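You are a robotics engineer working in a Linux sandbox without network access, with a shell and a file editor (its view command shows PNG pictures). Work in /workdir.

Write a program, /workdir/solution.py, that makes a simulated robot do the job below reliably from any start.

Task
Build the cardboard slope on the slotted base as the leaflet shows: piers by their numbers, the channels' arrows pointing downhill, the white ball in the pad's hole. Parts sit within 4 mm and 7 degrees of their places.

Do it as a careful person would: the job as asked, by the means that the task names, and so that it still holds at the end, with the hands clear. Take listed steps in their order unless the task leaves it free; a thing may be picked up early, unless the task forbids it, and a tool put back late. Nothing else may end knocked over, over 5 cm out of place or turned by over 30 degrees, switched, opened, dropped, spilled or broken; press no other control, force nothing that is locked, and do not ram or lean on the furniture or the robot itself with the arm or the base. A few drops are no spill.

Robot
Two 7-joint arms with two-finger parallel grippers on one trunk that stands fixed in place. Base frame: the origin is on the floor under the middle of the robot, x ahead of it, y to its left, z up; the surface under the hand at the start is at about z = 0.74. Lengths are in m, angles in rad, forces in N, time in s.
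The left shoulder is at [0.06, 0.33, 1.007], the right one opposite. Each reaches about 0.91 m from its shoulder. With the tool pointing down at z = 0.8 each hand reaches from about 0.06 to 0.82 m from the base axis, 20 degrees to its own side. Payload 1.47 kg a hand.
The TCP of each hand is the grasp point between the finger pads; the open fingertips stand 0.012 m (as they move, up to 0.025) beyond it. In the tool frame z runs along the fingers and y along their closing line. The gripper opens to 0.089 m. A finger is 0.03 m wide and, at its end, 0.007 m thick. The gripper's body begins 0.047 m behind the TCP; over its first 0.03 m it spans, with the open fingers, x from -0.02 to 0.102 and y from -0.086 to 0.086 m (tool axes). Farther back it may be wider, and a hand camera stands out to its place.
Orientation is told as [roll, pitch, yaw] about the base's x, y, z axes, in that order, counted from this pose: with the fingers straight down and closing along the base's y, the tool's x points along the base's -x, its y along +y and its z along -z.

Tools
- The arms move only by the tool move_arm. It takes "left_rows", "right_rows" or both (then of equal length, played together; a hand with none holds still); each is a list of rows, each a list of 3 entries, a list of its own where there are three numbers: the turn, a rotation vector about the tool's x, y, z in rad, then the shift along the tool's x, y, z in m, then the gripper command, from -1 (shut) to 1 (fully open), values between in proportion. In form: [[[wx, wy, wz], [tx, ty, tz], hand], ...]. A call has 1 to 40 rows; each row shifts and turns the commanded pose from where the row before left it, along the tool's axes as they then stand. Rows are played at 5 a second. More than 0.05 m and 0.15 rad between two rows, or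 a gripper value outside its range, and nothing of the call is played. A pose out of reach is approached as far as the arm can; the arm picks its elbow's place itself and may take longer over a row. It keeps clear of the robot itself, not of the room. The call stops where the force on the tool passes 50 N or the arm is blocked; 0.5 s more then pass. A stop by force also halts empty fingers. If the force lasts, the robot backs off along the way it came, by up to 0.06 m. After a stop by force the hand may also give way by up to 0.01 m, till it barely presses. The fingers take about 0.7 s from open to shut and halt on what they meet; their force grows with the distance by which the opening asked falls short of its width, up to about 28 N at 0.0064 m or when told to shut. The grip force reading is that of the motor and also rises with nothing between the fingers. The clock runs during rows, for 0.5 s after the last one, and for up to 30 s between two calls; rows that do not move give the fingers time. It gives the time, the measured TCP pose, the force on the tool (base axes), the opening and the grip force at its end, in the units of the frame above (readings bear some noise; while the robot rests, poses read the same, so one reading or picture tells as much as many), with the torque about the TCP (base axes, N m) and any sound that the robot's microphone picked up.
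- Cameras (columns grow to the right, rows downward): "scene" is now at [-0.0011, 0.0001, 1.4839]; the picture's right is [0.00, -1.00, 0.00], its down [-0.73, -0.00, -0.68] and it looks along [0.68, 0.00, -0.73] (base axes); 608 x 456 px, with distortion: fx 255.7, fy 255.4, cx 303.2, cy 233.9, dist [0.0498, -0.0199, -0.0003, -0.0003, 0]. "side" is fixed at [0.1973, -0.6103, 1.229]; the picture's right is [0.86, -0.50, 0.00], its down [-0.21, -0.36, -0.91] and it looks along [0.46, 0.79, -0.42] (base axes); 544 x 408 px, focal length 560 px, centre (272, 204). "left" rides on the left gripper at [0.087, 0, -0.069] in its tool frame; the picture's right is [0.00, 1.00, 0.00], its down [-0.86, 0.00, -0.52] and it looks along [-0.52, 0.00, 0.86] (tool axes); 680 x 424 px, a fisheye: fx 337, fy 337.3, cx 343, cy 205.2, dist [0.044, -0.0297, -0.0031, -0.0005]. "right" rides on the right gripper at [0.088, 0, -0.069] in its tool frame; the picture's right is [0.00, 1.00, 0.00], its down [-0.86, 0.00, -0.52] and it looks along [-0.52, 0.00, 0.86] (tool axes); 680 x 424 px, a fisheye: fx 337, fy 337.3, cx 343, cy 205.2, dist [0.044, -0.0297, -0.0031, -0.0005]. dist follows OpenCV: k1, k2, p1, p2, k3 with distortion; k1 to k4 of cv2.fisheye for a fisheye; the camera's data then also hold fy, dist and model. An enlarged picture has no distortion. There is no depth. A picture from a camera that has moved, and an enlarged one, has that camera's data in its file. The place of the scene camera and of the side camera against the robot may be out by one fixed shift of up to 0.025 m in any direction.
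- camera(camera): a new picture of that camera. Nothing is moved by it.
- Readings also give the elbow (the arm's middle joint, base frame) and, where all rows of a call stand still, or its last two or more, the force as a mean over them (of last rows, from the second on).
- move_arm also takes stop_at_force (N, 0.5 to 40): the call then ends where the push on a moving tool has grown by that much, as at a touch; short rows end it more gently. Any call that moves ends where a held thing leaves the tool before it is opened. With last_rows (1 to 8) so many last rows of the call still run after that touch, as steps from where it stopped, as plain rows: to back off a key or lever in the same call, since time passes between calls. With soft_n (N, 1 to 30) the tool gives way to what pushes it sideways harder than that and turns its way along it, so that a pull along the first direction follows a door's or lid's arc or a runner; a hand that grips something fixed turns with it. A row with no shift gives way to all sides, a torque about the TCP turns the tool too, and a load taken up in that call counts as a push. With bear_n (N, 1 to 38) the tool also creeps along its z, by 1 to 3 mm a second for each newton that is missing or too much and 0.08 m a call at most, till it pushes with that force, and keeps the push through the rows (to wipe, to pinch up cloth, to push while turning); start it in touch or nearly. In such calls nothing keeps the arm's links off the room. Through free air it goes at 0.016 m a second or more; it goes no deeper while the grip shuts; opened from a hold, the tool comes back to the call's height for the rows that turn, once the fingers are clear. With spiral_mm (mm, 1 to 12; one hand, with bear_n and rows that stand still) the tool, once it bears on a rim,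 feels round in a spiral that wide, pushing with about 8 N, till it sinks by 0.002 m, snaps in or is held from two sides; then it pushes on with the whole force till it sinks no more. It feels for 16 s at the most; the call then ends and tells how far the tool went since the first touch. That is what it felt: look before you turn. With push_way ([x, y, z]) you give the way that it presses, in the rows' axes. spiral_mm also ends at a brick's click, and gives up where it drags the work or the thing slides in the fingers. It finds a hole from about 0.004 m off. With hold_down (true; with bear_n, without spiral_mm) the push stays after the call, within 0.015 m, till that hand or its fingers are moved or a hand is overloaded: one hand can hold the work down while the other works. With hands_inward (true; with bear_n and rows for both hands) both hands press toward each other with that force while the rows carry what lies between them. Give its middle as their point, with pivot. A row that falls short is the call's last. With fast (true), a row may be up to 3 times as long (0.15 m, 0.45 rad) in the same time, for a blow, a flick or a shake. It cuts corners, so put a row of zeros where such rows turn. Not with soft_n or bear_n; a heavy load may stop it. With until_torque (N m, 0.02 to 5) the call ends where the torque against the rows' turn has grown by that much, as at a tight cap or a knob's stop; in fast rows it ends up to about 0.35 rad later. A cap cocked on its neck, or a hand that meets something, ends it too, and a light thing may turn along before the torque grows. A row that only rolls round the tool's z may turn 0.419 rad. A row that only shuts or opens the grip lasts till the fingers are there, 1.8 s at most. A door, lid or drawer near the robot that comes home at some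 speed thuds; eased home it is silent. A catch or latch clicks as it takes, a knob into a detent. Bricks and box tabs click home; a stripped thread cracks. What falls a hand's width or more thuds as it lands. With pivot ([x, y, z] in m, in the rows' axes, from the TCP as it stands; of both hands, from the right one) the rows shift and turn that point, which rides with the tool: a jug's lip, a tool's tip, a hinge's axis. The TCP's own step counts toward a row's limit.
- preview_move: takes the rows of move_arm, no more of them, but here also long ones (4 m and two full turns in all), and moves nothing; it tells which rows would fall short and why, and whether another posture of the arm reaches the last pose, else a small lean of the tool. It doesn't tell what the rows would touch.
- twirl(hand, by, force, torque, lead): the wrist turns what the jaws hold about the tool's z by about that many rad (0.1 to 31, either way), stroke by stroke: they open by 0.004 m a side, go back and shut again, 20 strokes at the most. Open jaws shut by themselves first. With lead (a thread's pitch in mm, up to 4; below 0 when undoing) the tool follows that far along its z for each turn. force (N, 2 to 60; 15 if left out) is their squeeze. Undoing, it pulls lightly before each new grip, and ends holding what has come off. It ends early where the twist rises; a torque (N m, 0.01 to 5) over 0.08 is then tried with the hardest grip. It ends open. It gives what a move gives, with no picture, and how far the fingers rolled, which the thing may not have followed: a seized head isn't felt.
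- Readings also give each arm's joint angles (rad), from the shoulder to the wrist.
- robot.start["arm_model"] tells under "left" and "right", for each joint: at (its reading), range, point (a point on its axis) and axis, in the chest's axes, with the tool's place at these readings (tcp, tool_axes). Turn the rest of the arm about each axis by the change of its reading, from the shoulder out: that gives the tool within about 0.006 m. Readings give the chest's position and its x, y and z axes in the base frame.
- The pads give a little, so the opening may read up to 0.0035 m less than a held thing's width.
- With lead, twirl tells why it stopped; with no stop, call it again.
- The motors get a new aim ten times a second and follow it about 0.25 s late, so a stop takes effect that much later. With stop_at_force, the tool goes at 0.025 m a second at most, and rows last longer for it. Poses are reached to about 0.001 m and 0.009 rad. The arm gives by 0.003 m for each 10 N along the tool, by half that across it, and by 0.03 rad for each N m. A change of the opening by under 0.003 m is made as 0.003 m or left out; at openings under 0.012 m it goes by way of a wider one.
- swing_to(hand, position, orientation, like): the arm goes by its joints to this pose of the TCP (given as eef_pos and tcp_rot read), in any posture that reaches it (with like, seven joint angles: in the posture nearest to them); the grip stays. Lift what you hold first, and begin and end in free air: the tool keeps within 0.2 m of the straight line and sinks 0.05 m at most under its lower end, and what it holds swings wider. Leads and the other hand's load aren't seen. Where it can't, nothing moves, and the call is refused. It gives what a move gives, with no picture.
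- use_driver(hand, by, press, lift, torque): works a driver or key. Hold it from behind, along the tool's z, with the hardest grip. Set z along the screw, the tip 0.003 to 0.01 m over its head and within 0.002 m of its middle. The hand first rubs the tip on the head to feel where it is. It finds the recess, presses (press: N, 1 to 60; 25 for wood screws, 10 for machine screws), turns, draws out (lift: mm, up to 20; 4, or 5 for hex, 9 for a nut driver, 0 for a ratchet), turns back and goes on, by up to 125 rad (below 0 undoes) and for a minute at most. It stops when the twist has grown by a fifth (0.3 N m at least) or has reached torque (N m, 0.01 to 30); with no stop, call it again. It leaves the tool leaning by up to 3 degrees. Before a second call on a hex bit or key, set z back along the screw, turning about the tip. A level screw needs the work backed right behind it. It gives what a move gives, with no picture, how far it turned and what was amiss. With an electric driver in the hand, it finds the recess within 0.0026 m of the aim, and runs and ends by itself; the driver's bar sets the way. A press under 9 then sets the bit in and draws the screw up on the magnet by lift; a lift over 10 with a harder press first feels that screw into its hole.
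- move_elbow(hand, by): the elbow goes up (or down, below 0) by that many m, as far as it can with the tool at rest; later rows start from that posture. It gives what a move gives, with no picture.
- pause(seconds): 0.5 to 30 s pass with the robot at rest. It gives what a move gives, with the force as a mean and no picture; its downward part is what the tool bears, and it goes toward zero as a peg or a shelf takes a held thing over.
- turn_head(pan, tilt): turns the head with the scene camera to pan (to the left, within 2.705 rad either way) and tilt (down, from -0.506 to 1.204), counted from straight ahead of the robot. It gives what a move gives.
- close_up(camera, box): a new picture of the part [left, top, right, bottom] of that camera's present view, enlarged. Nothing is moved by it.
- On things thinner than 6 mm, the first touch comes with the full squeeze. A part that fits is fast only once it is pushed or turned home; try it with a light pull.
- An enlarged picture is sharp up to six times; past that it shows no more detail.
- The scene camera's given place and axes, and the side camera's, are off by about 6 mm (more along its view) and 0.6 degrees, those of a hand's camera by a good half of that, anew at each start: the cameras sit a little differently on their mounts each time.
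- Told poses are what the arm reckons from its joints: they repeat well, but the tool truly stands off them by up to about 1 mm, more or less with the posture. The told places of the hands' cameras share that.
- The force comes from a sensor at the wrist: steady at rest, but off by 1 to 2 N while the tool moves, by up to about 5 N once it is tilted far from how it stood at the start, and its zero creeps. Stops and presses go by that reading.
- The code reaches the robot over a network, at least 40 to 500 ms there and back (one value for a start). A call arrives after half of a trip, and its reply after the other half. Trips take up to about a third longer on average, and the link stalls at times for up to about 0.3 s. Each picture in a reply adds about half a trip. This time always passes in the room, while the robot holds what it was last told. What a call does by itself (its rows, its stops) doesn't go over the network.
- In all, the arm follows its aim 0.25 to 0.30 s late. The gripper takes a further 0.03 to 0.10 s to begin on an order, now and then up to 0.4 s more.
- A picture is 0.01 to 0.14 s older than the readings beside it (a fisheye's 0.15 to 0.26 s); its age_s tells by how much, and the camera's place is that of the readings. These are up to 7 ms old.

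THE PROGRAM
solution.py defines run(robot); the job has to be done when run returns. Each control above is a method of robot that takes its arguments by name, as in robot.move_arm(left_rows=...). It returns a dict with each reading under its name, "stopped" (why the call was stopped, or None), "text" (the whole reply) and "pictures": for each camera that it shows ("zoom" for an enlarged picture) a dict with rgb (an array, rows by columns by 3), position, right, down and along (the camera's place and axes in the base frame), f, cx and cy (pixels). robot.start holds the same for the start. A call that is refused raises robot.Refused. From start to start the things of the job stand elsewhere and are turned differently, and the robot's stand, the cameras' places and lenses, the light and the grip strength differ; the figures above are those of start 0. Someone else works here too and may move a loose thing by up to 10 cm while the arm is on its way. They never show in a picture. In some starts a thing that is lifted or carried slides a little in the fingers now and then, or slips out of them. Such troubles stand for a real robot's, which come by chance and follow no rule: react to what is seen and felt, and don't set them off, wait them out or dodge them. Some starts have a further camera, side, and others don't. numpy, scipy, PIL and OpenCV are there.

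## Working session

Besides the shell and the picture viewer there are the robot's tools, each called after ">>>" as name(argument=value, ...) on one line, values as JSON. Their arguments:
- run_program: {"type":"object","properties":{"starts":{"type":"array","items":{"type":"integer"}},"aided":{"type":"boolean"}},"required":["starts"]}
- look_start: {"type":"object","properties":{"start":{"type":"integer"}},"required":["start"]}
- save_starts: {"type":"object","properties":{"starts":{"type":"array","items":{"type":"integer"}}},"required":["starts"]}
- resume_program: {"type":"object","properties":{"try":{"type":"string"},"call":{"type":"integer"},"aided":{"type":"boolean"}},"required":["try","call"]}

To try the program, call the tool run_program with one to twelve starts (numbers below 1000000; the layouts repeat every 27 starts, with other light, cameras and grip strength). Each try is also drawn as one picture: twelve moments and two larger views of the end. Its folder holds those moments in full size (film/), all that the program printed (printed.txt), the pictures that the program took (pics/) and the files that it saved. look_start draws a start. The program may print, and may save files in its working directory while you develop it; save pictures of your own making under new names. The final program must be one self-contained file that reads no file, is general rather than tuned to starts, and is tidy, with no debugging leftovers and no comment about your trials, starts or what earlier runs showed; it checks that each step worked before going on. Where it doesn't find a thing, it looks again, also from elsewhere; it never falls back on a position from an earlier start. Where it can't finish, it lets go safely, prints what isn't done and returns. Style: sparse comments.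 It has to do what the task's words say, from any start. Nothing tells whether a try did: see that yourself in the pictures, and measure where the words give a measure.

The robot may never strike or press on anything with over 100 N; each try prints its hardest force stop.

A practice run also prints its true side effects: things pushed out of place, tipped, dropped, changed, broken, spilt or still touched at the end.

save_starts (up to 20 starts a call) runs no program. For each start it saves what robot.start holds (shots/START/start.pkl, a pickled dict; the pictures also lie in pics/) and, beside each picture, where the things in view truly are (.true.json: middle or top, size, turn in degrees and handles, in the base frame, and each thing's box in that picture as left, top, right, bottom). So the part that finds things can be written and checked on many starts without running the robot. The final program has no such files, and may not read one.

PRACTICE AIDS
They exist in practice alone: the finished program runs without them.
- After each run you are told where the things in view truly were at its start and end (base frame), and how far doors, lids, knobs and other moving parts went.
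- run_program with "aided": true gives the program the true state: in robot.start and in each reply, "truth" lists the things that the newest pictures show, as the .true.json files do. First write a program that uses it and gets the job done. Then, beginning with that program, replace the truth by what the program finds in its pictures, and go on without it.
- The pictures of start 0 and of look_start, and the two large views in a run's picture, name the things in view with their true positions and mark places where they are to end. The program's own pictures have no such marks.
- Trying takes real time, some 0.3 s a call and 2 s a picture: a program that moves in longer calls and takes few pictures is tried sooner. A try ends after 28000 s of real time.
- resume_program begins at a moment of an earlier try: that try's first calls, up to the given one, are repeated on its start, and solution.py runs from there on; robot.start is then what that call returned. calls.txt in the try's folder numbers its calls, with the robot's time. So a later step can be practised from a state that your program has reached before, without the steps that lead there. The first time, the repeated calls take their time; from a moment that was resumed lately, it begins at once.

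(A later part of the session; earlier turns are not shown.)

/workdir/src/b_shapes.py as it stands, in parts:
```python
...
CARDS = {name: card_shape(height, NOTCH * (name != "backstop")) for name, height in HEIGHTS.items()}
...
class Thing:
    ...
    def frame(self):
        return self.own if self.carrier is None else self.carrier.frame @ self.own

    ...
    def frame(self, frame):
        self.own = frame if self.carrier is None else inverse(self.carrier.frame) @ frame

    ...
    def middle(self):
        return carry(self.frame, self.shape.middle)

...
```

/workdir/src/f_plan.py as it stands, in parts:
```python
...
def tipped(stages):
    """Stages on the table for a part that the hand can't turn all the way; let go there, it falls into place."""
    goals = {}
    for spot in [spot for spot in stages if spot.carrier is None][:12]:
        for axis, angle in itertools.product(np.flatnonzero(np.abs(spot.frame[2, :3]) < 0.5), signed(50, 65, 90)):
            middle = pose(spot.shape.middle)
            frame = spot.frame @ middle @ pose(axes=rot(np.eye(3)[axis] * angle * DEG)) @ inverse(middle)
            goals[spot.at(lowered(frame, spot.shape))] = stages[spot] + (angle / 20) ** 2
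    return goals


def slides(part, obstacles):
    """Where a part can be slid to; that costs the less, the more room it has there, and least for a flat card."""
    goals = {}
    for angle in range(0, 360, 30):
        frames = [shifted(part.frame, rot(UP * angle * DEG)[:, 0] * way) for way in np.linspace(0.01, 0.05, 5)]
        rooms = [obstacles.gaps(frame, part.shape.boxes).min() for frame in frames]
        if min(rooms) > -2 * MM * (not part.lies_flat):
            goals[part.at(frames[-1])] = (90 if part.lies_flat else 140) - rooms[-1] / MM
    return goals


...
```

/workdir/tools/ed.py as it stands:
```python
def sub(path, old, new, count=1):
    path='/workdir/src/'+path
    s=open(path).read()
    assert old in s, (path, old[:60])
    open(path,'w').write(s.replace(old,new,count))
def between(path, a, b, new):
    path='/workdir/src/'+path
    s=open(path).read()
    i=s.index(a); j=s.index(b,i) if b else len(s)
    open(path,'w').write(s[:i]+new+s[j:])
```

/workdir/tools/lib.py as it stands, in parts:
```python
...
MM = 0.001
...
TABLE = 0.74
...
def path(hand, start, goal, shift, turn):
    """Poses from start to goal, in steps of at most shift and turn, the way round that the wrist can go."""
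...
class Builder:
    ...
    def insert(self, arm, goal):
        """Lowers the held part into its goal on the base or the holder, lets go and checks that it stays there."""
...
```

```bash
cd /workdir; cat src/a_geom.py src/b_shapes.py
```

```text
"""Builds the cardboard slope in the leaflet's order: piers, pad, backstop, channels, ball."""
import collections
import contextlib
import functools
import itertools

import cv2
import numpy as np
from scipy.spatial.transform import Rotation

MM = 0.001
DEG = np.pi / 180
TABLE = 0.74
UP = np.array([0.0, 0.0, 1.0])
POINTING_DOWN = np.diag([-1.0, 1.0, -1.0])
HANDS = ("left", "right")


def rot(vector):
    return Rotation.from_rotvec(vector).as_matrix()


def rotvec(matrix):
    return Rotation.from_matrix(matrix).as_rotvec()


def pose(place=(0, 0, 0), axes=None):
    out = np.eye(4)
    out[:3, 3] = place
    if axes is not None:
        out[:3, :3] = axes
    return out


def flat(x, y, yaw=0.0, z=TABLE):
    return pose((x, y, z), rot(UP * yaw))


def inverse(frame):
    return pose(-frame[:3, :3].T @ frame[:3, 3], frame[:3, :3].T)


def carry(frame, points):
    return np.asarray(points) @ frame[:3, :3].T + frame[:3, 3]


def nudged(frame, step):
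    return frame @ pose(step[:3], rot(step[3:]))


def shifted(frame, by):
    return pose(by) @ frame


def difference(a, b):
    """The step, in a's axes, that leads from a to b."""
    between = inverse(a) @ b
    return np.r_[between[:3, 3], rotvec(between[:3, :3])]


def unit(vectors):
    return vectors / (np.linalg.norm(vectors, axis=-1, keepdims=True) + 1e-12)


def yaw_of(frame):
    return np.arctan2(frame[1, 0], frame[0, 0])


def play(shift, turn):
    """Bounds for a step, from mm and degrees."""
    return np.r_[np.broadcast_to(shift, 3) * MM, np.broadcast_to(turn, 3) * DEG]


def signed(*values):
    return [sign * value for value in values for sign in (1, -1)[:1 + bool(value)]]


def box(x, y, z):
    """A box from three ranges in mm; a single number stands for a range about zero."""
    return np.array([(-r, r) if np.isscalar(r) else sorted(r) for r in (x, y, z)], float).T * MM


def box_distance(points, boxes):
    beyond = np.maximum(boxes[:, 0] - points[..., None, :], points[..., None, :] - boxes[:, 1])
    return (np.linalg.norm(np.maximum(beyond, 0), axis=-1) + np.minimum(beyond.max(-1), 0)).min(-1)


def lowest(frame, boxes):
    return frame[2, 3] + (boxes * frame[2, :3]).min(1).sum(1).min()


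def first_hit(origin, points, boxes):
    """Where the rays from origin through the points enter the boxes: 1 is at the point."""
    ways = (points - origin)[:, None, :] + 1e-12
    low, high = (boxes[:, 0] - origin) / ways, (boxes[:, 1] - origin) / ways
    enter, leave = np.minimum(low, high).max(-1), np.maximum(low, high).min(-1)
    return np.where((enter < leave) & (enter > 0), enter, np.inf).min(-1)


def surface_points(boxes, spacing):
    points = []
    for low, high in boxes:
        ticks = [np.linspace(a, b, int(np.ceil((b - a) / spacing)) + 1) for a, b in zip(low, high)]
        grid = np.stack(np.meshgrid(*ticks), -1).reshape(-1, 3)
        points.append(grid[(np.isclose(grid, low) | np.isclose(grid, high)).any(1)])
    points = np.concatenate(points)
    return points[box_distance(points, boxes) > -0.5 * MM]


LIGHT, RED, YELLOW, BROWN, BEVEL, EITHER = range(6)


def stroke(a, b, darker, facing=UP, tone=LIGHT, spacing=3.0):
    """Samples of an edge from a to b (mm), as rows of place, tangent, darker side, tone, face normal."""
    a, b = np.array(a, float), np.array(b, float)
    count = max(1, round(np.linalg.norm(b - a) / spacing) - 1)
    along = (np.arange(count) + 1.0) / (count + 1)
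    return [np.r_[(a + t * (b - a)) * MM, unit(b - a), darker, tone, facing] for t in along]


def polygon(corners, z, spacing=3.0):
    """The edges of a level figure that is dark inside if its corners run clockwise."""
    corners = np.c_[np.reshape(corners, (-1, 2)), np.full(np.size(corners) // 2, z)]
    return [row for a, b in zip(corners, np.roll(corners, -1, 0))
            for row in stroke(a, b, np.cross(unit(b - a), UP), spacing=spacing)]


def ring(inner, outer, z):
    angles = np.arange(24) * 15 * DEG
    circle = np.c_[np.cos(angles), np.sin(angles)] / np.cos(7.5 * DEG)
    return polygon(circle * inner, z) + polygon(circle[::-1] * outer, z)


class Shape:
    """A part as boxes, with the edges that a camera can find on it."""

    def __init__(self, boxes, tone=None, marks=(), radius=None, folds=1):
        self.boxes = np.array(boxes)
        self.turns = np.array([pose(axes=rot(UP * 2 * np.pi * k / folds)) for k in range(folds)])
        self.tone, self.radius = tone, radius
        self.marks = np.array(marks).reshape(-1, 13)
        self.rim = self._rim() if tone is not None else np.zeros((0, 12))
        self.low, self.high = self.boxes[:, 0].min(0), self.boxes[:, 1].max(0)
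        self.middle = (self.low + self.high) / 2
        self.corners = np.array([list(itertools.product(*b.T)) for b in self.boxes])
        self.points = surface_points(self.boxes, 8 * MM if len(self.boxes) > 20 else 4 * MM)
        self.enough = 20 if radius else max(25, len(self.edges(UP)) * 3 // 10)

    def _rim(self):
        rows, eye = [], np.eye(3)
        for corners, axis in itertools.product(self.boxes, range(3)):
            i, j = (axis + 1) % 3, (axis + 2) % 3
            length = corners[1, axis] - corners[0, axis]
            count = max(2, int(length / (2.5 * MM)))
            for a, b, k in itertools.product((0, 1), (0, 1), range(count)):
                point = np.zeros(3)
                point[[i, j]] = corners[a, i], corners[b, j]
                point[axis] = corners[0, axis] + length * (k + 1) / (count + 1)
                rows.append(np.r_[point, eye[axis], eye[i] * (2 * a - 1), eye[j] * (2 * b - 1)])
        rows = np.array(rows)
        for a, b in ((1, 1), (1, -1), (-1, 1)):
            beside = rows[:, :3] + 0.1 * MM * (a * rows[:, 6:9] + b * rows[:, 9:12])
            rows = rows[box_distance(beside, self.boxes) > 0]
        return rows

    def edges(self, eye):
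        """Edge samples seen from eye (own axes): place, tangent, the side where the tone falls, tone."""
        if self.radius:
            sight = unit(eye)
            first = unit(np.cross(sight, (0.3, 0.5, 0.8)))
            angles = np.arange(48)[:, None] * 7.5 * DEG
            out = np.cos(angles) * first + np.sin(angles) * np.cross(sight, first)
            sine = self.radius / np.linalg.norm(eye)
            points = self.radius * (out * np.sqrt(1 - sine ** 2) + sight * sine)
            return np.c_[points, np.cross(sight, out), out, np.full(48, EITHER)][out[:, 2] > -0.06]
        marks = self.marks[(unit(eye - self.marks[:, :3]) * self.marks[:, 10:]).sum(1) > 0.2, :10]
        sight = eye - self.rim[:, :3]
        rim = self.rim[((sight * self.rim[:, 6:9]).sum(1) > 0) != ((sight * self.rim[:, 9:12]).sum(1) > 0)]
        outline = np.c_[rim[:, :6], rim[:, 6:9] + rim[:, 9:12], np.full(len(rim), self.tone or 0)]
        outside = outline[:, :3] + 1.5 * MM * across(outline, eye)
        rows = np.r_[marks, outline[np.isinf(first_hit(eye, outside, self.boxes))]]
        return rows[first_hit(eye, rows[:, :3], self.boxes) > 0.997]


def across(rows, eye):
    """For each edge sample, the way to its darker side, square to the line of sight."""
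    ways = unit(np.cross(rows[:, 3:6], rows[:, :3] - eye))
    return ways * np.sign((ways * rows[:, 6:9]).sum(1))[:, None]


# Measures of the kit in mm. The base's x runs downhill, a channel's along its arrows.
DECK, SLOT_FLOOR, NOTCH, BALL_RADIUS = 18.0, 6.0, 10.0, 9.5
SLOTS = {"pier 1": -170.0, "pier 2": -60.0, "pier 3": -10.0, "pier 4": 100.0, "backstop": 185.3}
HEIGHTS = {"pier 1": 104.0, "pier 2": 88.0, "pier 3": 61.0, "pier 4": 45.0, "backstop": 60.0}
HOLDER_SLOTS = [pose((x * MM, 0, SLOT_FLOOR * MM)) for x in (-80, -40, 0, 40, 80)]
PIERS_UNDER = {"upper channel": ("pier 1", "pier 2"), "lower channel": ("pier 3", "pier 4")}
PAD_AT = 148.0
DIGITS = (
    (-162.3, -23.4, -162.3, -21, -158.2, -21, -158.2, -9.5, -162.2, -11.7, -162.3, -9.3, -158.2, -6.6,
     -154.9, -6.6, -154.9, -20.9, -151.1, -21, -151.1, -23.4),
    (-52.3, -23.4, -52.3, -21.2, -51.5, -19.4, -45.6, -13.7, -44.3, -11.5, -44.7, -9.6, -46.3, -8.8, -48.2, -9.3,
     -49.3, -11.2, -52, -11.1, -51.6, -8.7, -48.8, -6.6, -45.5, -6.4, -43.2, -7, -41.1, -9.8, -41.4, -13,
     -48.6, -20.7, -40.9, -20.7, -40.9, -23.3),
    (2.5, -23.5, -0.8, -22, -2.3, -19, 0.7, -18.6, 2.9, -21, 5.8, -20.4, 6.4, -17.6, 4.8, -16.2, 2, -16, 2, -13.8,
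     5.1, -13, 5.9, -10.4, 3.8, -8.7, 0.9, -11, -1.9, -10.8, 0, -7, 5.1, -6.3, 9, -8.8, 8.8, -12.7, 5.9, -14.8,
     9.1, -16.5, 9.6, -19.5, 7.6, -22.8),
    (87.7, -23.4, 87.6, -19.9, 80, -19.9, 80, -17.5, 87, -6.6, 90.7, -6.6, 90.7, -17.4, 93.1, -17.5, 93.1, -19.8,
     90.7, -19.9, 90.7, -23.4))
ARROW = np.array([(-25, -1.2), (-25, 1.2), (18, 1.2), (10, 6), (11, 8), (25.5, 1), (25.5, -1), (11, -8), (10, -6),
                  (18, -1.2)])
BARBS = np.array([(x + 11.5 + t * 6, side * (6.5 - t * 3), 9) for x in (-38, 38) for side in (-1, 1)
                  for t in (0, 0.5, 1)]) * MM


def base_shape():
    boxes = [box(200, 36, (0, DECK)), box(226, 13, (0, 8))]
    marks = polygon((-200, -36.1, 200, -36.1, 200, 36.1, -200, 36.1), DECK, 6.0)
    for side in (-1, 1):
        boxes += [box((PAD_AT + 26 * side, PAD_AT + 29.2 * side), 29.2, (DECK, DECK + 5)),
                  box((PAD_AT - 26, PAD_AT + 26), (26 * side, 29.2 * side), (DECK, DECK + 5))]
        for x in SLOTS.values():
            marks += stroke((x + 3.8 * side, -27, DECK), (x + 3.8 * side, 27, DECK), (-side, 0, 0), tone=BEVEL)
            marks += stroke((x - 3, 26.75 * side, DECK), (x + 3, 26.75 * side, DECK), (0, -side, 0), spacing=2.0)
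    return Shape(boxes, marks=marks + [row for digit in DIGITS for row in polygon(digit, DECK, 2.0)])


def card_shape(height, notch):
    ears = [box(3, (side * 17, side * 26), (height - notch, height)) for side in (-1, 1) if notch]
    return Shape([box(3, 26, (0, height - notch))] + ears, RED, folds=2)


def leaflet_shape():
    """A tent of two boards, as a stack of steps; its front foot lies along x and it rises toward y."""
    facing = unit(np.array([0, -265, 96.5]))
    steps = [box(210, (96.5 * z / 265, 193 - 96.5 * z / 265), (z - 12, z)) for z in range(10, 265, 10)]
    marks = stroke((-210, 0, 0.5), (210, 0, 0.5), (0, -1, 0), facing, spacing=8.0)
    for side in (-1, 1):
        marks += stroke((210 * side, 0, 0), (210 * side, 29, 80), (side, 0, 0), facing, spacing=8.0)
    return Shape(steps, marks=marks)


BASE, LEAFLET = base_shape(), leaflet_shape()
HOLDER = Shape([box(100, 36, (0, DECK))], YELLOW, folds=2)
CARDS = {name: card_shape(height, NOTCH * (name != "backstop")) for name, height in HEIGHTS.items()}
CHANNEL = Shape([box(85, 15, (6, 9)), box(85, (12, 15), (9, 19)), box(85, (-15, -12), (9, 19)),
                 box((60.5, 69.5), 13, (0, 6)), box((-69.5, -60.5), 13, (0, 6))],
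                RED, polygon(ARROW - (38, 0), 9) + polygon(ARROW + (38, 0), 9))
PAD = Shape([box(25, 25, (0, 16))], RED, ring(10.8, 12.5, 16) + ring(18.9, 20.5, 16), folds=4)
BALL = Shape([box(7.5, 7.5, 7.5)], radius=BALL_RADIUS * MM)


def fingertip(opening):
    """How far the fingertips stand beyond the TCP."""
    return np.interp(opening, [0, 0.015, 0.03, 0.05, 0.07, 0.089], [24.6, 25.1, 24.7, 22.6, 18.7, 12.3]) * MM


@functools.lru_cache(maxsize=256)
def gripper_boxes(opening):
    tip, half = fingertip(opening) / MM, opening / 2 / MM
    knuckle = np.interp(opening, [0, 0.022, 0.045, 0.089], [52, 60, 69, 86])
    boxes = []
    for side in (-1, 1):
        boxes += [box(13, (side * half, side * (half + 7)), (tip - 42, tip)),
                  box(16, (side * half, side * (half + 7)), (tip - 42, tip - 3)),
                  box(10, (side * half, side * (half + 14)), (tip - 42, tip - 9)),
                  box(15, (side * max(half - 8, 0), side * (half + 17)), (-47, tip - 42)),
                  box(8, (side * half, side * (half + 32)), (-47, tip - 52)),
                  box(8, (side * half, side * knuckle), (-85, tip - 60))]
    return np.array(boxes + [box((-22, 33), 54, (-110, -46)), box((-55, -22), 16, (-120, -72)),
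                             box(46, 46, (-260, -110)), box((72, 105), 14, (-90, -56))])


class Thing:
    """A shape at a pose, on its own or riding on a carrier. If it isn't known, the pose is where it was last."""

    def __init__(self, name, shape, own, carrier=None):
        self.name, self.shape, self.own, self.carrier = name, shape, own, carrier
        self.fit, self.known = 0.0, False

    @property
    def frame(self):
        return self.own if self.carrier is None else self.carrier.frame @ self.own

    @frame.setter
    def frame(self, frame):
        self.own = frame if self.carrier is None else inverse(self.carrier.frame) @ frame

    @property
    def middle(self):
        return carry(self.frame, self.shape.middle)

    @property
    def level(self):
        """Whether it lies on the table with one of its axes upright."""
        return np.abs(self.frame[2, :3]).max() > 0.9995 and lowest(self.frame, self.shape.boxes) < TABLE + 2.5 * MM

    @property
    def lies_flat(self):
        return self.name in CARDS and self.level and self.middle[2] < TABLE + 6 * MM

    def at(self, own, carrier=None):
        return Thing(self.name, self.shape, own, carrier)

    def put(self, spot, known=True):
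        self.own, self.carrier, self.known = spot.own, spot.carrier, known
        if self.shape is BALL:
            self.frame = pose(self.middle)

    def offset(self, spot):
        """The step from the spot's middle to the thing's, by the nearest of the poses that look the same."""
        middle = pose(self.shape.middle)
        steps = [difference(spot.frame @ middle, self.frame @ turn @ middle) for turn in self.shape.turns]
        return min(steps, key=lambda step: np.linalg.norm(step[3:])) * np.repeat((1, self.shape is not BALL), 3)

    def is_at(self, spot, shift=3, turn=4):
        return bool(np.all(np.abs(self.offset(spot)) < play(shift, turn)))

    def distance(self, points):
        return box_distance(carry(inverse(self.frame), points), self.shape.boxes)

    def hits(self, eye, points):
        back = inverse(self.frame)
        return first_hit(carry(back, eye), carry(back, points), self.shape.boxes)
```

```bash
cd /workdir; cat src/c_vision.py src/c_wfind.py
```

```text
ON_TABLE = play((10, 10, 0), (0, 0, 10))
LOOSE = play((10, 10, 0.5), (0.3, 0.3, 10))
MOUNT_PLAY = play((4, 4, 6), 0.5)
POSE_PLAY = play(0.6, 0.1)
FINE = (3, 2, 1.5, 1.0)
COARSE = (6, 4, 2.5, 1.5, 1.0)


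class Lens:
    """What is learnt about one camera: how it truly sits on its mount, and its colour cast."""

    def __init__(self):
        self.frame = np.eye(4)
        self.gains = None


class View:
    """A picture with its camera, as maps of lightness and colour. Brown tells cardboard from wood."""

    def __init__(self, picture, lens, screens=()):
        self.lens, self.screens = lens, screens
        axes = np.array([picture[key] for key in ("right", "down", "along")], float).T
        self.told = pose(picture["position"], Rotation.from_matrix(axes).as_matrix())
        self.frame = np.eye(4)
        self.focal = np.array([picture["f"], picture.get("fy", picture["f"])])
        self.centre = np.array([picture["cx"], picture["cy"]]) - 0.5
        self.model, self.dist = picture.get("model"), picture.get("dist")
        rgb = cv2.GaussianBlur(np.asarray(picture["rgb"], np.float32), (0, 0), 0.7)
        self.size = np.array(rgb.shape[1::-1])
        if lens.gains is None:
            lit = rgb[(rgb.min(2) > 30) & (rgb.max(2) < 240)]
            lens.gains = 1 / np.median(lit / lit.mean(1, keepdims=True), 0)
        r, g, b = cv2.split((rgb * lens.gains).astype(np.float32))
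        floor = 0.12 * np.percentile(g, 70)
        light = np.log((r + g + b) / 3 + floor)
        red, yellow = (r - g) / (r + g + floor), (g - b) / (g + b + floor)
        self.tones = [light, red, yellow, red - 0.4 * yellow, light, light]
        self.rgb = picture["rgb"]  #DBG

    @property
    def camera(self):
        return self.told @ self.lens.frame @ self.frame

    @property
    def eye(self):
        return self.camera[:3, 3]

    def pixels(self, local):
        x, y, z = local[..., 0], local[..., 1], local[..., 2]
        if self.model == "fisheye":
            radius = np.hypot(x, y) + 1e-12
            angle = np.minimum(np.arctan2(radius, z), 1.4)
            scale = angle * np.polyval(np.r_[self.dist[::-1], 1], angle ** 2) / radius
        else:
            scale = 1 / np.maximum(z, 1e-3)
            if self.model:
                square = np.minimum((x * x + y * y) * scale ** 2, 3)
                scale = scale * (1 + square * (self.dist[0] + square * self.dist[1]))
        return np.stack([x * scale, y * scale], -1) * self.focal + self.centre

    def project(self, points):
        return self.pixels(carry(inverse(self.camera), points))

    def holds(self, pixels, margin=2):
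        inside = ((pixels > margin) & (pixels < self.size - 1 - margin)).all(-1)
        if self.model == "fisheye":
            inside &= np.linalg.norm((pixels - self.centre) / self.focal, axis=-1) < 1.0
        return inside

    def read(self, tone, pixels):
        where = pixels.reshape(len(pixels), -1, 2).astype(np.float32)
        values = cv2.remap(self.tones[tone], where, None, cv2.INTER_LINEAR, borderMode=cv2.BORDER_REPLICATE)
        return values.reshape(pixels.shape[:-1])

    def sample(self, image, points):
        """A map of the picture's size, read at a grid of points; 0 outside it."""
        return cv2.remap(image, self.project(points).astype(np.float32), None, cv2.INTER_LINEAR)

    def shows(self, points, things=()):
        """Which points lie in the picture, hidden neither by the grippers nor by the things."""
        shown = self.holds(self.project(points), 4)
        for frame, boxes in self.screens:
            shown &= first_hit(carry(inverse(frame), self.eye), carry(inverse(frame), points), boxes) > 1
        for thing in things:
            shown &= thing.hits(self.eye, points) > 0.985
        return shown

    def mask(self, things):
        """The pixels that the things cover."""
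        mask = np.zeros(self.size[::-1], np.uint8)
        for thing in things:
            for corners in thing.shape.corners:
                steps = [np.linspace(corners[k], corners[k + 4], 2 + int(np.ptp(corners[:, 0]) / 0.05)) for k in range(4)]
                pixels = np.clip(self.project(carry(thing.frame, np.stack(steps, 1))), -3000, 3000)
                for piece in np.concatenate([pixels[:-1], pixels[1:]], 1):
                    cv2.fillConvexPoly(mask, cv2.convexHull(np.round(piece * 4).astype(np.int32)), 1, shift=2)
        return mask


def visible_edges(view, thing, scene):
    """The thing's edge samples that should show in the view, in its own axes."""
    eye = carry(inverse(thing.frame), view.eye)
    rows = thing.shape.edges(eye)
    rows = rows[view.holds(view.project(carry(thing.frame, rows[:, :3])), 4)]
    outside, inside = (carry(thing.frame, rows[:, :3] + by * MM * across(rows, eye)) for by in (1.5, -1.5))
    others = [other for other in scene if other.name != thing.name]
    keep = view.shows(outside, others) & view.shows(inside, others)
    for other in others:
        if other.shape.tone == RED:
            keep &= ~np.isin(rows[:, 9], (RED, YELLOW, BROWN)) | np.isinf(other.hits(view.eye, outside))
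        elif other.shape is HOLDER:
            rows[(rows[:, 9] == RED) & np.isfinite(other.hits(view.eye, outside)), 9] = BROWN
    return rows[keep]


# By tone: the least step that makes an edge, and how unsure its place is, in pixels and in metres.
STEP_NEEDED = np.array([0.07, 0.035, 0.04, 0.014, 0.07, 0.045])
EDGE_BLUR = np.array([0.45, 0.7, 0.7, 0.8, 0.45, 0.45])
EDGE_DOUBT = np.array([0.2, 0.25, 0.55, 0.3, 0.9, 0.2]) * MM


class Match:
    """Edge samples of one thing in one view, and where the picture shows them."""

    def __init__(self, view, thing, rows, span):
        self.view, self.thing, self.points = view, thing, rows[:, :3]
        world, turn = carry(thing.frame, self.points), thing.frame[:3, :3].T
        pixels = view.project(world)
        tangent = unit(view.project(world + 1e-4 * rows[:, 3:6] @ turn) - pixels)
        normal = tangent[:, ::-1] * (1, -1)
        falling = view.project(world + 1e-4 * rows[:, 6:9] @ turn) - pixels
        self.normal = normal * np.sign((normal * falling).sum(1))[:, None]
        scale = view.focal[0] / np.linalg.norm(world - view.eye, axis=1)
        tones = rows[:, 9].astype(int)
        self.noise = np.maximum(EDGE_BLUR[tones], EDGE_DOUBT[tones] * scale)
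        step = np.maximum(0.5, span * scale / 10)
        offsets, aside = np.arange(-13, 14), np.linspace(-1, 1, 5)
        reach = np.maximum(1.0, 0.9 * MM * scale)
        grid = (pixels[:, None, None] + (step[:, None] * self.normal)[:, None, None] * offsets[:, None, None]
                + (reach[:, None] * tangent)[:, None, None] * aside[:, None])
        profile = np.zeros(grid.shape[:2])
        for tone in set(tones):
            profile[tones == tone] = view.read(tone, grid[tones == tone]).mean(2)
        grey = np.isin(tones, (LIGHT, BEVEL))
        profile[grey] = np.exp(profile[grey] - profile[grey].mean(1, keepdims=True))
        drop = (profile[:, :-4] + profile[:, 1:-3] - profile[:, 3:-1] - profile[:, 4:]) / 2
        drop[tones == EITHER] = np.abs(drop[tones == EITHER])
        inner = drop[:, 1:-1]
        peaks = (inner >= drop[:, :-2]) & (inner >= drop[:, 2:]) & (inner > STEP_NEEDED[tones, None])
        spread = (offsets[3:-3] * (step / np.maximum(span * scale, 1.5))[:, None]) ** 2
        best = (np.where(peaks, np.sqrt(np.abs(inner)), 0) * np.exp(-spread)).argmax(1)
        index = np.arange(len(best))
        before, peak, after = (drop[index, best + k] for k in range(3))
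        fine = np.clip((before - after) / (2 * np.minimum(before - 2 * peak + after, -1e-6)), -0.5, 0.5)
        self.found = peaks[index, best]
        self.seen = pixels + ((best - 10 + fine) * step)[:, None] * self.normal
        self.slack = np.maximum(self.noise * 2, span * scale * 0.35)

    def errors(self):
        return ((self.view.project(carry(self.thing.frame, self.points)) - self.seen) * self.normal).sum(1)

    def agreeing(self):
        return self.found & (np.abs(self.errors()) < 3 * self.noise)

    def slopes(self, mover):
        """How the errors change with a step of the mover in its own axes; None if it has no part in them."""
        if mover is self.view or mover is self.view.lens:
            frame, sign = self.view.camera, -1
        elif mover is self.thing or mover is self.thing.carrier:
            frame, sign = mover.frame, 1
        else:
            return None
        world = carry(self.thing.frame, self.points)
        moved = self.view.project(world + 1e-5 * frame[:3, :3].T[:, None]) - self.view.project(world)
        pull = (moved * self.normal).sum(2).T / 1e-5
        return sign * np.c_[pull, np.cross(carry(inverse(frame), world), pull)]


def fit(views, things, free, others=(), spans=COARSE):
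    """Moves the free things, views and lenses, each within its play, till the things' edges lie on the pictures'.

    Each thing's fit becomes the share of its visible edges that the pictures confirm. Where too few are visible,
    a known thing has the benefit of the doubt."""
    origins = [getattr(mover, "own", np.eye(4)) for mover in free]
    scale = np.concatenate(list(free.values()))
    names = {thing.name for thing in things}
    scene = list(things) + [other for other in others if other.name not in names]
    matches = []
    for span in spans:
        pairs = [(view, thing, visible_edges(view, thing, scene)) for view in views for thing in things]
        matches = [Match(*pair, span * MM) for pair in pairs if len(pair[2]) > 3]
        slopes = [np.hstack([np.zeros((len(match.points), 6)) if part is None else part
                             for part in map(match.slopes, free)]) * scale for match in matches]
        for _ in range(3):
            moved = np.concatenate([difference(origin, getattr(mover, "own", mover.frame))
                                    for origin, mover in zip(origins, free)])
            normal, side = np.eye(len(scale)), -moved / np.where(scale > 0, scale, np.inf)
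            for match, rows in zip(matches, slopes):
                errors = match.errors()
                weights = 0.25 * match.found / (match.noise * (1 + (errors / match.slack) ** 2)) ** 2
                normal += rows.T @ (rows * weights[:, None])
                side -= rows.T @ (weights * errors)
            for mover, step in zip(free, (np.linalg.solve(normal, side) * scale).reshape(-1, 6)):
                mover.frame = nudged(mover.frame, step)
    for thing in things:
        verdicts = [verdict for match in matches if match.thing is thing for verdict in match.agreeing()]
        thing.fit = np.mean(verdicts + [thing.known] * max(thing.shape.enough - len(verdicts), 0))
    return matches


CELL = 2 * MM
BENCH = np.array([(0.36, -0.60), (0.96, 0.50)])


def about(point, radius):
    return np.array([point[:2] - radius, point[:2] + radius])


def table_grid(area, z):
    x, y = np.meshgrid(*(np.arange(low, high, CELL) for low, high in area.T), indexing="ij")
    return np.stack([x, y, np.full_like(x, TABLE + z)], -1)


def falls(view, tone, area, z):
    """For eight directions, maps of the level at height z that tell where the tone falls that way."""
    pixels = view.project(table_grid(area, z))
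    level = view.read(tone, pixels)
    slope = np.stack([cv2.Sobel(level, cv2.CV_32F, 0, 1), cv2.Sobel(level, cv2.CV_32F, 1, 0)], -1) / 4
    size = np.linalg.norm(slope, axis=-1, keepdims=True)
    slope *= view.holds(pixels, 4)[..., None] * size / (size ** 2 + (1.5 * STEP_NEEDED[tone]) ** 2)
    ways = np.float32([(np.cos(angle), np.sin(angle)) for angle in np.arange(8) * 45 * DEG])
    return np.array([cv2.dilate(np.maximum(-slope @ way, 0) ** 2, np.ones((2, 2))) for way in ways])


def propose(view, shape, yaws, area, count):
    """The likeliest poses of the shape, upright on the table, with its origin in the area."""
    above = np.array([0.01, -0.02, 2.0])
    rows = shape.edges(above)
    rows = rows[::max(1, len(rows) // 90)]
    places, ways = rows[:, :3], across(rows, above)
    border = int(np.linalg.norm(places[:, :2], axis=1).max() / CELL) + 2
    wider = area + np.array([[-border], [border]]) * CELL
    maps, layers = {}, []
    for z, tone in zip(np.round(places[:, 2] / (3 * MM)) * 3 * MM, rows[:, 9].astype(int)):
        if (tone, z) not in maps:
            maps[tone, z] = falls(view, tone, wider, z)
            if tone in (RED, YELLOW):
                maps[tone, z] = np.maximum(maps[tone, z], falls(view, tone, wider, min(z, 3 * MM)))
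        layers.append(maps[tone, z])
    grid = table_grid(area - CELL / 2, 0)
    size = np.minimum(np.array(layers[0].shape[1:]) - 2 * border, grid.shape[:2])
    best, best_yaw = np.zeros(size, np.float32), np.zeros(size)
    for yaw in yaws:
        cells = np.round(places @ rot(UP * yaw).T / CELL).astype(int) + border
        sides = np.round((np.arctan2(ways[:, 1], ways[:, 0]) + yaw) / (45 * DEG)).astype(int) % 8
        score = np.zeros(size, np.float32)
        for layer, side, (i, j, _) in zip(layers, sides, cells):
            score += layer[side, i:i + size[0], j:j + size[1]]
        best_yaw[score > best] = yaw
        best = np.maximum(best, score)
    frames, grid = [], grid[:size[0], :size[1]]
    for _ in range(count):
        cell = np.unravel_index(best.argmax(), best.shape)
        frames.append(flat(*grid[cell][:2], best_yaw[cell]))
        local = carry(inverse(frames[-1]), grid[..., :2] @ np.eye(2, 3) + UP * carry(frames[-1], shape.middle)[2])
        best[box_distance(local, np.array([[shape.low, shape.high]])) < 8 * MM] = 0
    return frames


def search(view, thing, yaws, area, others):
    """Poses of a thing that stands upright on the table."""
    found = [thing.at(frame) for frame in propose(view, thing.shape, np.arange(*yaws) * DEG, area, 3)]
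    for candidate in found:
        refit([view], candidate, LOOSE, others)
    return found


def fit_mount(views, base):
    """Fits the base, and the way that the views' camera sits on its mount."""
    base.frame = flat(*base.frame[:2, 3], yaw_of(base.frame))
    free = {base: ON_TABLE, views[0].lens: MOUNT_PLAY, **dict.fromkeys(views, POSE_PLAY)}
    for _ in range(3):
        for view in views:
            seen = propose(view, BASE, yaw_of(base.frame) + np.arange(-3, 4) * DEG, about(base.middle, 0.03), 1)[0]
            view.frame = view.frame @ inverse(view.camera) @ base.frame @ inverse(seen) @ view.camera
            fit([view], [base], {view: play(12, 1.5)}, spans=(7, 5, 3, 2))
        fit(views, [base], free, spans=(4,) + FINE)
        if base.fit > 0.92:
            return


def refit(views, thing, slack, others, spans=COARSE):
    """Fits one thing, within a play in the table's axes; a channel is turned to match its arrows."""
    tray = thing.at(pose(thing.middle))
    rider = thing.at(inverse(tray.frame) @ thing.frame, tray)
    rider.known = thing.known
    fit(views, [rider], {tray: slack}, others, spans)
    if thing.shape is CHANNEL and sum(arrow_contrast(view, rider, others) for view in views) < -0.04:
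        rider.own = rider.own @ pose(axes=rot(UP * np.pi))
        fit(views, [rider], {tray: slack}, others, FINE)
    thing.frame, thing.fit = rider.frame, rider.fit


def fit_slid(views, part, hold, others):
    """Fits a held part from poses in which it has slid or swivelled out of its hold; keeps one that is clearly better."""
    closing, pads = np.abs(hold[1, :3]) > 0.7, pose(UP * 0.015)
    slack = play(np.where(closing, 1.5, 5), np.where(closing, 6, 2) * (part.shape is not BALL))
    down = unit(-part.carrier.frame[2, :3] * (1, 0, 1))
    for way, turn in itertools.product((0, 4, 8, 13), signed(0, 9)):
        other = part.at(pads @ pose(down * way * MM, rot((0, turn * DEG, 0))) @ inverse(pads) @ hold, part.carrier)
        fit(views, [other], {other: slack}, others)
        if other.fit > part.fit + 0.07:
            part.own, part.fit = other.own, other.fit


def arrow_contrast(view, channel, others=()):
    """Above zero if the arrows point along the channel's x, below if they point the other way."""
    tones = []
    for points in (BARBS * (-1, 1, 1), BARBS):
        points = carry(channel.frame, points)
        shown = view.shows(points, [channel] + [other for other in others if other.name != channel.name])
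        if shown.sum() < 3:
            return 0.0
        tones.append(view.read(LIGHT, view.project(points[shown])).mean())
    return tones[0] - tones[1]


def looks_white(view, ball, others):
    """Whether the ball's face is even, pale, and lighter than what lies round it."""
    angles = np.arange(24)[:, None] * 15 * DEG
    first = unit(np.cross(view.eye - ball.middle, (1, 0, 0)))
    rim = BALL.radius * (np.cos(angles) * first + np.sin(angles) * unit(np.cross(view.eye - ball.middle, first)))
    face, around = (ball.middle + np.concatenate([rim * part for part in parts]) for parts in ((0.1, 0.3, 0.5), (1.6, 2)))
    face = face[view.shows(face, [other for other in others if other.name != ball.name])]
    around = around[view.shows(around)]
    if len(face) < 20 or len(around) < 10:
        return False
    light, red, yellow = (view.read(tone, view.project(face)) for tone in (LIGHT, RED, YELLOW))
    beside = np.median(view.read(LIGHT, view.project(around)))
    return np.ptp(light) < 0.6 and np.percentile(light, 80) > beside and np.median(red) < 0.08 and np.median(yellow) < 0.11


def pale_spots(view, grid):
    """For a level grid, how much lighter than its surroundings a pale spot of the ball's size is."""
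    pixels = view.project(grid)
    light, red, yellow = (view.read(tone, pixels) for tone in (LIGHT, RED, YELLOW))
    offsets = np.round([(8 * np.cos(angle), 8 * np.sin(angle)) for angle in np.arange(12) * 30 * DEG]).astype(int)
    around = np.sort([np.roll(cv2.blur(light, (2, 2)), offset, (0, 1)) for offset in offsets], 0)[-3]
    pale = cv2.blur(np.maximum(red, yellow * 0.7), (3, 3)) < 0.08
    inner = cv2.erode(cv2.blur(light, (3, 3)), np.ones((2, 2)))
    return np.where(pale & view.holds(pixels, 8), inner - around, -1)


def search_ball(view, others):
    """White balls on the table, the base, the holder or the pad."""
    found = []
    for level, count in ((0, 6), (DECK, 9), (DECK + 16, 11)):
        grid = table_grid(BENCH, (level + 12) * MM)
        score = pale_spots(view, grid)
        if level:
            floors = [other.distance(grid - 12 * MM * UP) for other in others if other.shape in (BASE, HOLDER, PAD)]
            score[np.min(floors, 0) > MM] = -1
        while len(found) < count and score.max() > -0.05:
            spot = grid[np.unravel_index(score.argmax(), score.shape)]
            score[np.linalg.norm(grid - spot, axis=-1) < 14 * MM] = -1
            if view.shows(spot[None], others)[0] and all(other.distance(spot) > 6 * MM for other in others):
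                found.append(Thing("ball", BALL, flat(*spot[:2], 0, TABLE + (level + BALL_RADIUS) * MM)))
                refit([view], found[-1], play((5, 5, 0), 0), others, (4, 2.5, 1.5))
    return [ball for ball in found if looks_white(view, ball, others)]


def clutter_map(views, things):
    """Points of the table where every view that shows them has colour or edges that the things don't explain."""
    grid = table_grid(BENCH, 8 * MM)
    votes, looks = np.zeros((2, *grid.shape[:2]))
    for view in views:
        pixels = view.project(grid)
        light, red, yellow = (view.read(tone, pixels) for tone in (LIGHT, RED, YELLOW))
        known = cv2.remap(view.mask(things), pixels.astype(np.float32), None, cv2.INTER_NEAREST)
        open_table = view.shows(grid.reshape(-1, 3)).reshape(known.shape) & (cv2.dilate(known, np.ones((9, 9))) == 0)
        odd = (cv2.morphologyEx(light, cv2.MORPH_GRADIENT, np.ones((3, 3))) > 0.2) | (np.hypot(red, yellow) > 0.12)
        votes += open_table & (cv2.dilate(np.uint8(odd & open_table), np.ones((3, 3))) > 0)
        looks += open_table
    taken = cv2.morphologyEx(np.uint8((votes == looks) & (looks > 0)), cv2.MORPH_OPEN, np.ones((3, 3)))
    return grid[::2, ::2][taken[::2, ::2] > 0]


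def sort_cards(views, holder):
    """The slots of the cards in the holder, in the order whose outlines best cover the pictures' cardboard."""
    choices = [[Thing(name, CARDS[name], slot, holder) for name in CARDS] for slot in HOLDER_SLOTS]
    orders = list(itertools.permutations(range(len(CARDS))))
    scores = np.zeros(len(orders))
    for view in views:
        masks = np.array([[view.mask([card]) for card in row] for row in choices], bool)
        doubtful = masks.any((0, 1)) & ~masks.all(1).any(0)
        if doubtful.sum() < 100:
            continue
        card_tone = np.percentile(view.tones[RED][masks.all(1).any(0)], 70)
        limit = card_tone * np.where(view.mask([holder])[doubtful], 0.62, 0.4)
        evidence = np.clip((view.tones[RED][doubtful] - limit) / (0.15 * card_tone), -1, 1)
        masks = masks[:, :, doubtful]
        scores += [evidence[masks[range(len(order)), order].any(0)].sum() for order in orders]
    log("order", np.sort(scores)[::-1][:4].round())  #DBG
    return [row[k] for row, k in zip(choices, orders[scores.argmax()])]


def stray_cardboard(view, others):
    """By pixel: 1 for cardboard that is none of the known things, -1 for anything else, 0 on known cardboard."""
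    known = cv2.dilate(view.mask([other for other in others if other.shape.tone == RED]), np.ones((9, 9)))
    evidence = np.clip((view.tones[BROWN] - 0.06) / 0.014, -1, 1)
    return np.float32(np.where(known, np.minimum(evidence, 0), evidence))


def stray_spots(view, others, last):
    """Where on the table such cardboard shows, the nearest to the last place first."""
    grid = table_grid(BENCH, 10 * MM)
    evidence = stray_cardboard(view, others)
    evidence[view.mask([other for other in others if other.shape is LEAFLET]) > 0] = -1
    level = cv2.blur(view.sample(evidence, grid), (7, 7))
    count, labels = cv2.connectedComponents(np.uint8(level > 0.5))
    return sorted((grid[labels == k].mean(0) for k in range(1, count)), key=lambda spot: np.linalg.norm(spot - last))


def outline_scores(views, maps, halves, places, turns):
    """How much stray cardboard a box covers in the pictures at each of its poses, less what lies just round it."""
    scores = np.zeros(len(places))
    for size, weight in ((halves, 2), (halves + 4 * MM, -1)):
        counts = np.maximum(np.round(size / (6 * MM)).astype(int), 1)
        for axis in range(3):
            ticks = [(-1, 1) if k == axis else (np.arange(n) * 2 + 1) / n - 1 for k, n in enumerate(counts)]
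            points = places[:, None] + (np.array(list(itertools.product(*ticks))) * size) @ turns.transpose(0, 2, 1)
            for view, evidence in zip(views, maps):
                facing = np.abs((turns[:, :, axis] * unit(places - view.eye)).sum(1))
                scores += weight * view.sample(evidence, points).mean(1) * facing * size.prod() / size[axis]
    sunk = np.maximum(TABLE - places[:, 2] + np.abs(turns[:, 2]) @ halves, 0)
    return scores / (halves.prod() / halves.min()) - sunk / 0.01


def rough_poses(views, maps, shape, point):
    """Poses of the shape's box near the point whose outlines match the stray cardboard, by a random search."""
    random, halves = np.random.default_rng(0), shape.high - shape.middle
    places = random.uniform((-0.16, -0.16, 0), (0.16, 0.16, 0.12), (300, 300, 3)) + (*point[:2], TABLE)
    votes = sum(view.sample(evidence, places) for view, evidence in zip(views, maps))
    places = places[votes > len(views) / 2]
    if not len(places):
        return []
    places = places[random.integers(len(places), size=1500)]
    turns = Rotation.from_quat(random.normal(size=(len(places), 4))).as_matrix()
    scores = outline_scores(views, maps, halves, places, turns)
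    for scale, count in zip(np.geomspace(1, 0.08, 60), np.geomspace(500, 60, 60).astype(int)):
        best = np.argsort(-scores)[:count]
        places, turns, scores = places[best], turns[best], scores[best]
        steps = random.normal(size=(count, 6)) * play(10, 20) * scale * (random.random((count, 6)) < 0.5)
        trial = places + np.einsum("nij,nj->ni", turns, steps[:, :3]), turns @ rot(steps[:, 3:])
        trial_scores = outline_scores(views, maps, halves, *trial)
        better = trial_scores > scores
        places[better], turns[better], scores[better] = trial[0][better], trial[1][better], trial_scores[better]
    chosen = []
    for k in np.argsort(-scores):
        if all(np.linalg.norm(places[k] - places[j]) > 0.012 or np.abs(np.diag(turns[k].T @ turns[j])).min() < 0.96
               for j in chosen):
            chosen.append(k)
    return [pose(places[k], turns[k]) @ pose(-shape.middle) for k in chosen[:3]]


def covered(view, evidence, thing, others):
    """The evidence at the pixels of an enlarged picture where the thing shows."""
    pixels = np.argwhere(view.mask([thing])[::2, ::2])[:, ::-1] * 2
    rays = carry(view.camera, np.c_[(pixels - view.centre) / view.focal, np.ones(len(pixels))])
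    depths = np.minimum(thing.hits(view.eye, rays), 1)[:, None]
    shown = view.shows(view.eye + (rays - view.eye) * depths, [other for other in others if other.shape is not LEAFLET])
    return evidence[pixels[shown, 1], pixels[shown, 0]]


def flips(shape):
    """The turns of a shape after which its outline is much the same."""
    centre = pose(shape.middle + UP * 3 * MM * (shape is CHANNEL))
    step = 90 if abs(np.diff(shape.high - shape.low)[1]) < 12 * MM else 180
    return [centre @ pose(axes=rot((angle * DEG, 0, 0))) @ inverse(centre) for angle in range(0, 360, step)]


def search_fallen(views, part, others, point, guesses):
    """The likeliest pose of a cardboard part that may lie anyhow near the point."""
    shape, maps, ranks = part.shape, [stray_cardboard(view, others) for view in views], {}

    def best_with(frames):
        for thing in map(part.at, frames):
            refit(views, thing, play(6, 8), others)
            evidence = np.concatenate([covered(view, image, thing, others) for view, image in zip(views, maps)] + [[-1]])
            thing.fit *= np.clip(min(evidence[evidence != 0].mean() + 0.3, 4 * evidence.mean()), 0, 1)
            ranks[thing] = evidence.sum() * (thing.fit + 0.3) * (1 + 0.04 * thing.frame[2, 2])
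            thing.rank = ranks[thing]  #DBG
        search_fallen.ranks = sorted(ranks, key=ranks.get, reverse=True)  #DBG
        return max(ranks, key=ranks.get)

    frames = rough_poses(views, [cv2.GaussianBlur(evidence, (0, 0), 2) for evidence in maps], shape, point)
    best = best_with(guesses + [frame @ flip for frame in frames for flip in flips(shape)])
    return best_with([best.frame @ flip @ pose(axes=rot(UP * yaw)) for flip in flips(shape) for yaw in (0, np.pi)])
```

```bash
cd /workdir; cat tools/resume.py; sed -n 60,125p src/d_dbg.py; grep -n "" runs/040_start59/calls.txt | sed -n '164,168p' | cut -c1-150
```

```text
# python resume.py 025_s16:61 ... : builds solution.py with these states embedded (only the lost part is done), prints the calls to resume at
from tp import *
import base64,re,build
D=pickle.load(open('../view/fs.pkl','rb')); states=[]
for k in sys.argv[1:]:
    whole=k.endswith('+'); k=k.rstrip('+')
    s,name,fr,th=D[k]; run,n=k.replace('_s','_start').split(':'); n=int(n); d='../runs/'+run
    L=open(d+'/log.txt').read().splitlines(); lenses={};bases={};pos={}
    for l in L:
        m=re.match(r'calibrated (\w+) [\d.]+ \[([^\]]*)\] \[([^\]]*)\]',l)
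        if m: bases[m.group(1)]=pose(np.array(m.group(2).split(),float)*MM,Rotation.from_euler('xyz',np.array(m.group(3).split(),float)*DEG).as_matrix())
        m=re.match(r'    #(\d+) \d+s ([lr]) \[([^\]]*)\]',l)
        if m: pos[m.group(2)]=np.array(m.group(3).split(),float)[:2]*MM
        m=re.match(r'    #(\d+) view (\d+) (\w+)',l)
        if m:
            lenses[m.group(3)]=pickle.load(open(d+'/v%03d.pkl'%int(m.group(2)),'rb'))[2:4]
            if int(m.group(2))==n: call=int(m.group(1))-1; break
    seated=[a for a,f,c in th if c=='base']
    states.append((k,th,(name,fr),lenses,bases,layout(s%27).clutter.astype(np.float32),[] if whole else [o for o in ORDER if o!=name and o not in seated],tuple(pos['l'])+tuple(pos['r'])))
    print(run,call,name)
src=build.source().replace('RESUME = None','RESUME = %r'%base64.b64encode(pickle.dumps(states,protocol=4)))
open('../solution.py','w').write(src)
SEED = 2


RESUME = None


def prepare(robot):
    if RESUME:
        out = dict(robot.pause(seconds=0.5))
        out["pictures"] = {hand: robot.camera(camera=hand)["pictures"][hand] for hand in HANDS}
        return out


def resume(builder):
    if not RESUME:
        return False
    import base64
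    key = tuple(np.round(builder.left.frame[:2, 3], 2)) + tuple(np.round(builder.right.frame[:2, 3], 2))
    states = pickle.loads(base64.b64decode(RESUME))
    name, things, lost, lenses, bases, clutter, given_up, _ = min(states, key=lambda s: np.abs(np.array(s[-1]) - key).sum())
    log("NOTE resume", name)
    S = builder.scene
    for a, f, c in things:
        S[a].put(S[a].at(f))
    for a, f, c in things:
        if c in S.things:
            S[a].put(S[a].at(inverse(S[c].frame) @ f, S[c]))
    S[lost[0]].put(S[lost[0]].at(lost[1]), False)
    for arm in builder.rig.arms:
        arm.lens.frame, arm.lens.gains = lenses[arm.hand]
        builder.bases[arm] = bases[arm.hand]
    S.clutter = clutter
    GIVEN_UP.extend(given_up)
    return True


def maybe_drop(builder, arm, goal):
    part = arm.part
    if part.name in DROPS:
        DROPS.remove(part.name)
        r = np.random.default_rng(int(abs(builder.rig.robot.start["left_eef_pos"][1]) * 1e5) * 20 + len(DROPS) + 1000003 * SEED)
        way = [arm.aim, builder.raised(arm, arm.aim), builder.raised(arm, goal), goal]
        steps = [f for a, b in zip(way, way[1:]) for f in path(arm.hand, a, b, 0.03, 0.13)]
        k = int(r.random() * (len(steps) - 1))
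        arm.go(*steps[:k + 1], shift=0.031, turn=0.131)
        log("NOTE test drop", part.name, k, len(steps))
        arm.opening = arm.width + 4 * MM
        arm.go(*steps[k + 1:k + 6], shift=0.031, turn=0.131)


def log_call(rig, control, arguments):
    r = rig.readings
    _COUNT[1] += 1
    for arm in rig.arms:
        if arguments.get("hand") == arm.hand or arm.hand + "_rows" in arguments:
            y, l = yaw_and_lean(arm.frame[:3, :3])
            opts = {k: v for k, v in arguments.items() if "rows" not in k and k not in ("hand", "position", "orientation", "like")}
            log("    #%d %.0fs %s %s y%.1f l%s w%.1f/%.0f F%s e%.2f J%s %s %s" % (_COUNT[1], r["time"], arm.hand[0], np.round(arm.frame[:3, 3] * 1000, 1), y / DEG, np.round(l / DEG, 1),
                arm.width * 1000, arm.reading("grasp_force"), np.round(arm.reading("ft_force"), 1), arm.reading("elbow")[1], np.round(arm.reading("joint angles"), 1), opts or "", (r["stopped"] or "")[:60]))
            for line in r["text"].splitlines():
                if any(w in line.lower() for w in ("sound", "thud", "short", "click", "since the first", "left the")):
                    log("      TEXT", line[:250])
164:164 293.9 s move_arm
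165:165 296.1 s move_arm
166:166 297.0 s move_arm
167:167 300.7 s move_arm
168:168 306.3 s move_arm
```

```bash
cd /workdir; python - <<'E'
import sys; sys.path.insert(0,'tools')
from ed import *
sub('b_shapes.py','''        return self.name in CARDS and self.level and self.middle[2] < TABLE + 6 * MM''','''        return self.name in CARDS and abs(self.frame[2, 0]) > 0.99''')
sub('f_plan.py','''    goals = {}
    for angle in range(0, 360, 30):''','''    goals, thin = {}, part.lies_flat and part.level
    for angle in range(0, 360, 30):''')
sub('f_plan.py','(not part.lies_flat):','(not thin):')
sub('f_plan.py','(90 if part.lies_flat else 140)','(90 if thin else 140)')
E
grep -n "lies_flat" src/*.py; python tools/build.py lib; cat tools/fs.py; cat tools/tp.py | head -30
```

```text
src/b_shapes.py:189:    def lies_flat(self):
src/f_plan.py:171:    goals, thin = {}, part.lies_flat and part.level
src/z_main.py:272:        feel = 6 * MM * (part.lies_flat or not grip.width)
src/z_main.py:281:        if np.linalg.norm(miss[:3]) < (11 if part.lies_flat else 5) * MM:
# cache the scenes of all fallen states (found pose included) for planner tests
from tf import *
import os,re
if __name__=='__main__':
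  out=pickle.load(open('../view/fs.pkl','rb')) if os.path.exists('../view/fs.pkl') else {}
  for d in sorted(sum([glob.glob('../runs/%s_*'%r) for r in sys.argv[1:]],[])):
    v=None
    for l in open(d+'/log.txt'):
        m=re.match(r'    #(\d+) view (\d+)',l)
        if m: v=int(m.group(2))
        m=re.match(r'  fallen (.*?) ([\d.]+) \[([^\]]*)\] \[([^\]]*)\]',l)
        if m and float(m.group(2))>0.35:
            fr=pose(np.array(m.group(3).split(),float)*MM,Rotation.from_euler('xyz',np.array(m.group(4).split(),float)*DEG).as_matrix())
            try: tag,nums,th=pickle.load(open(d+'/s%03d.pkl'%(v-2),'rb'))
            except Exception as e: print(e); continue
            out['%s:%d'%(d.split('/')[-1].replace('start','s'),v-2)]=(int(d.split('start')[-1]),m.group(1),fr,th)
  pickle.dump(out,open('../view/fs.pkl','wb')); print(len(out))
# planner on cached fallen states
from t6 import *
import lib; lib.log=lambda *a:None
def scene_of(rec):
    s,name,fr,th=rec
    S=Scene()
    for a,f,c in th: S[a].put(S[a].at(f))
    for a,f,c in th:
        if c in S.things: S[a].put(S[a].at(inverse(S[c].frame)@f,S[c]))
    S[name].put(S[name].at(fr)); S.rest(S[name])
    cl=layout(s%27).clutter if s%27 in range(27) else np.zeros((0,3)); S.clutter=cl
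    return S,S[name]
def tilt(f): return np.arccos(np.clip(f[2,2],-1,1))/DEG
def desc(part,p):
    if not p: return 'NONE'
    y,l=yaw_and_lean((part.frame@p.grip.tool)[:3,:3]); y2,l2=yaw_and_lean((p.goal.frame@p.grip.tool)[:3,:3])
    return '%s%.0f w%.0f l%.0f/%.0f%s t%.0f'%(p.hand[0].upper(),p.cost,p.grip.width*1000,np.linalg.norm(l)/DEG,np.linalg.norm(l2)/DEG,{'base':'','holder':'>H','table':'>T'}[getattr(p.goal.carrier,'name','table')],tilt(p.goal.frame))
if __name__=='__main__':
    D=pickle.load(open('../view/fs.pkl','rb'))
    lim=float(sys.argv[1]); keys=sys.argv[2:] or list(D)
    for k in keys:
        S,part=scene_of(D[k]); t0=time.time(); p=S.plan(part,[])
        if not p or p.cost>lim: print(k,part.name,'t%.0f z%.0f'%(tilt(part.frame),part.middle[2]*1000),desc(part,p),'%.1fs'%(time.time()-t0),flush=True)
```

```bash
cd /workdir/tools; python fs.py 040 2>&1 | tail -1; python resume.py 040_s59:61
```

```text
235
040_start59 171 backstop
```

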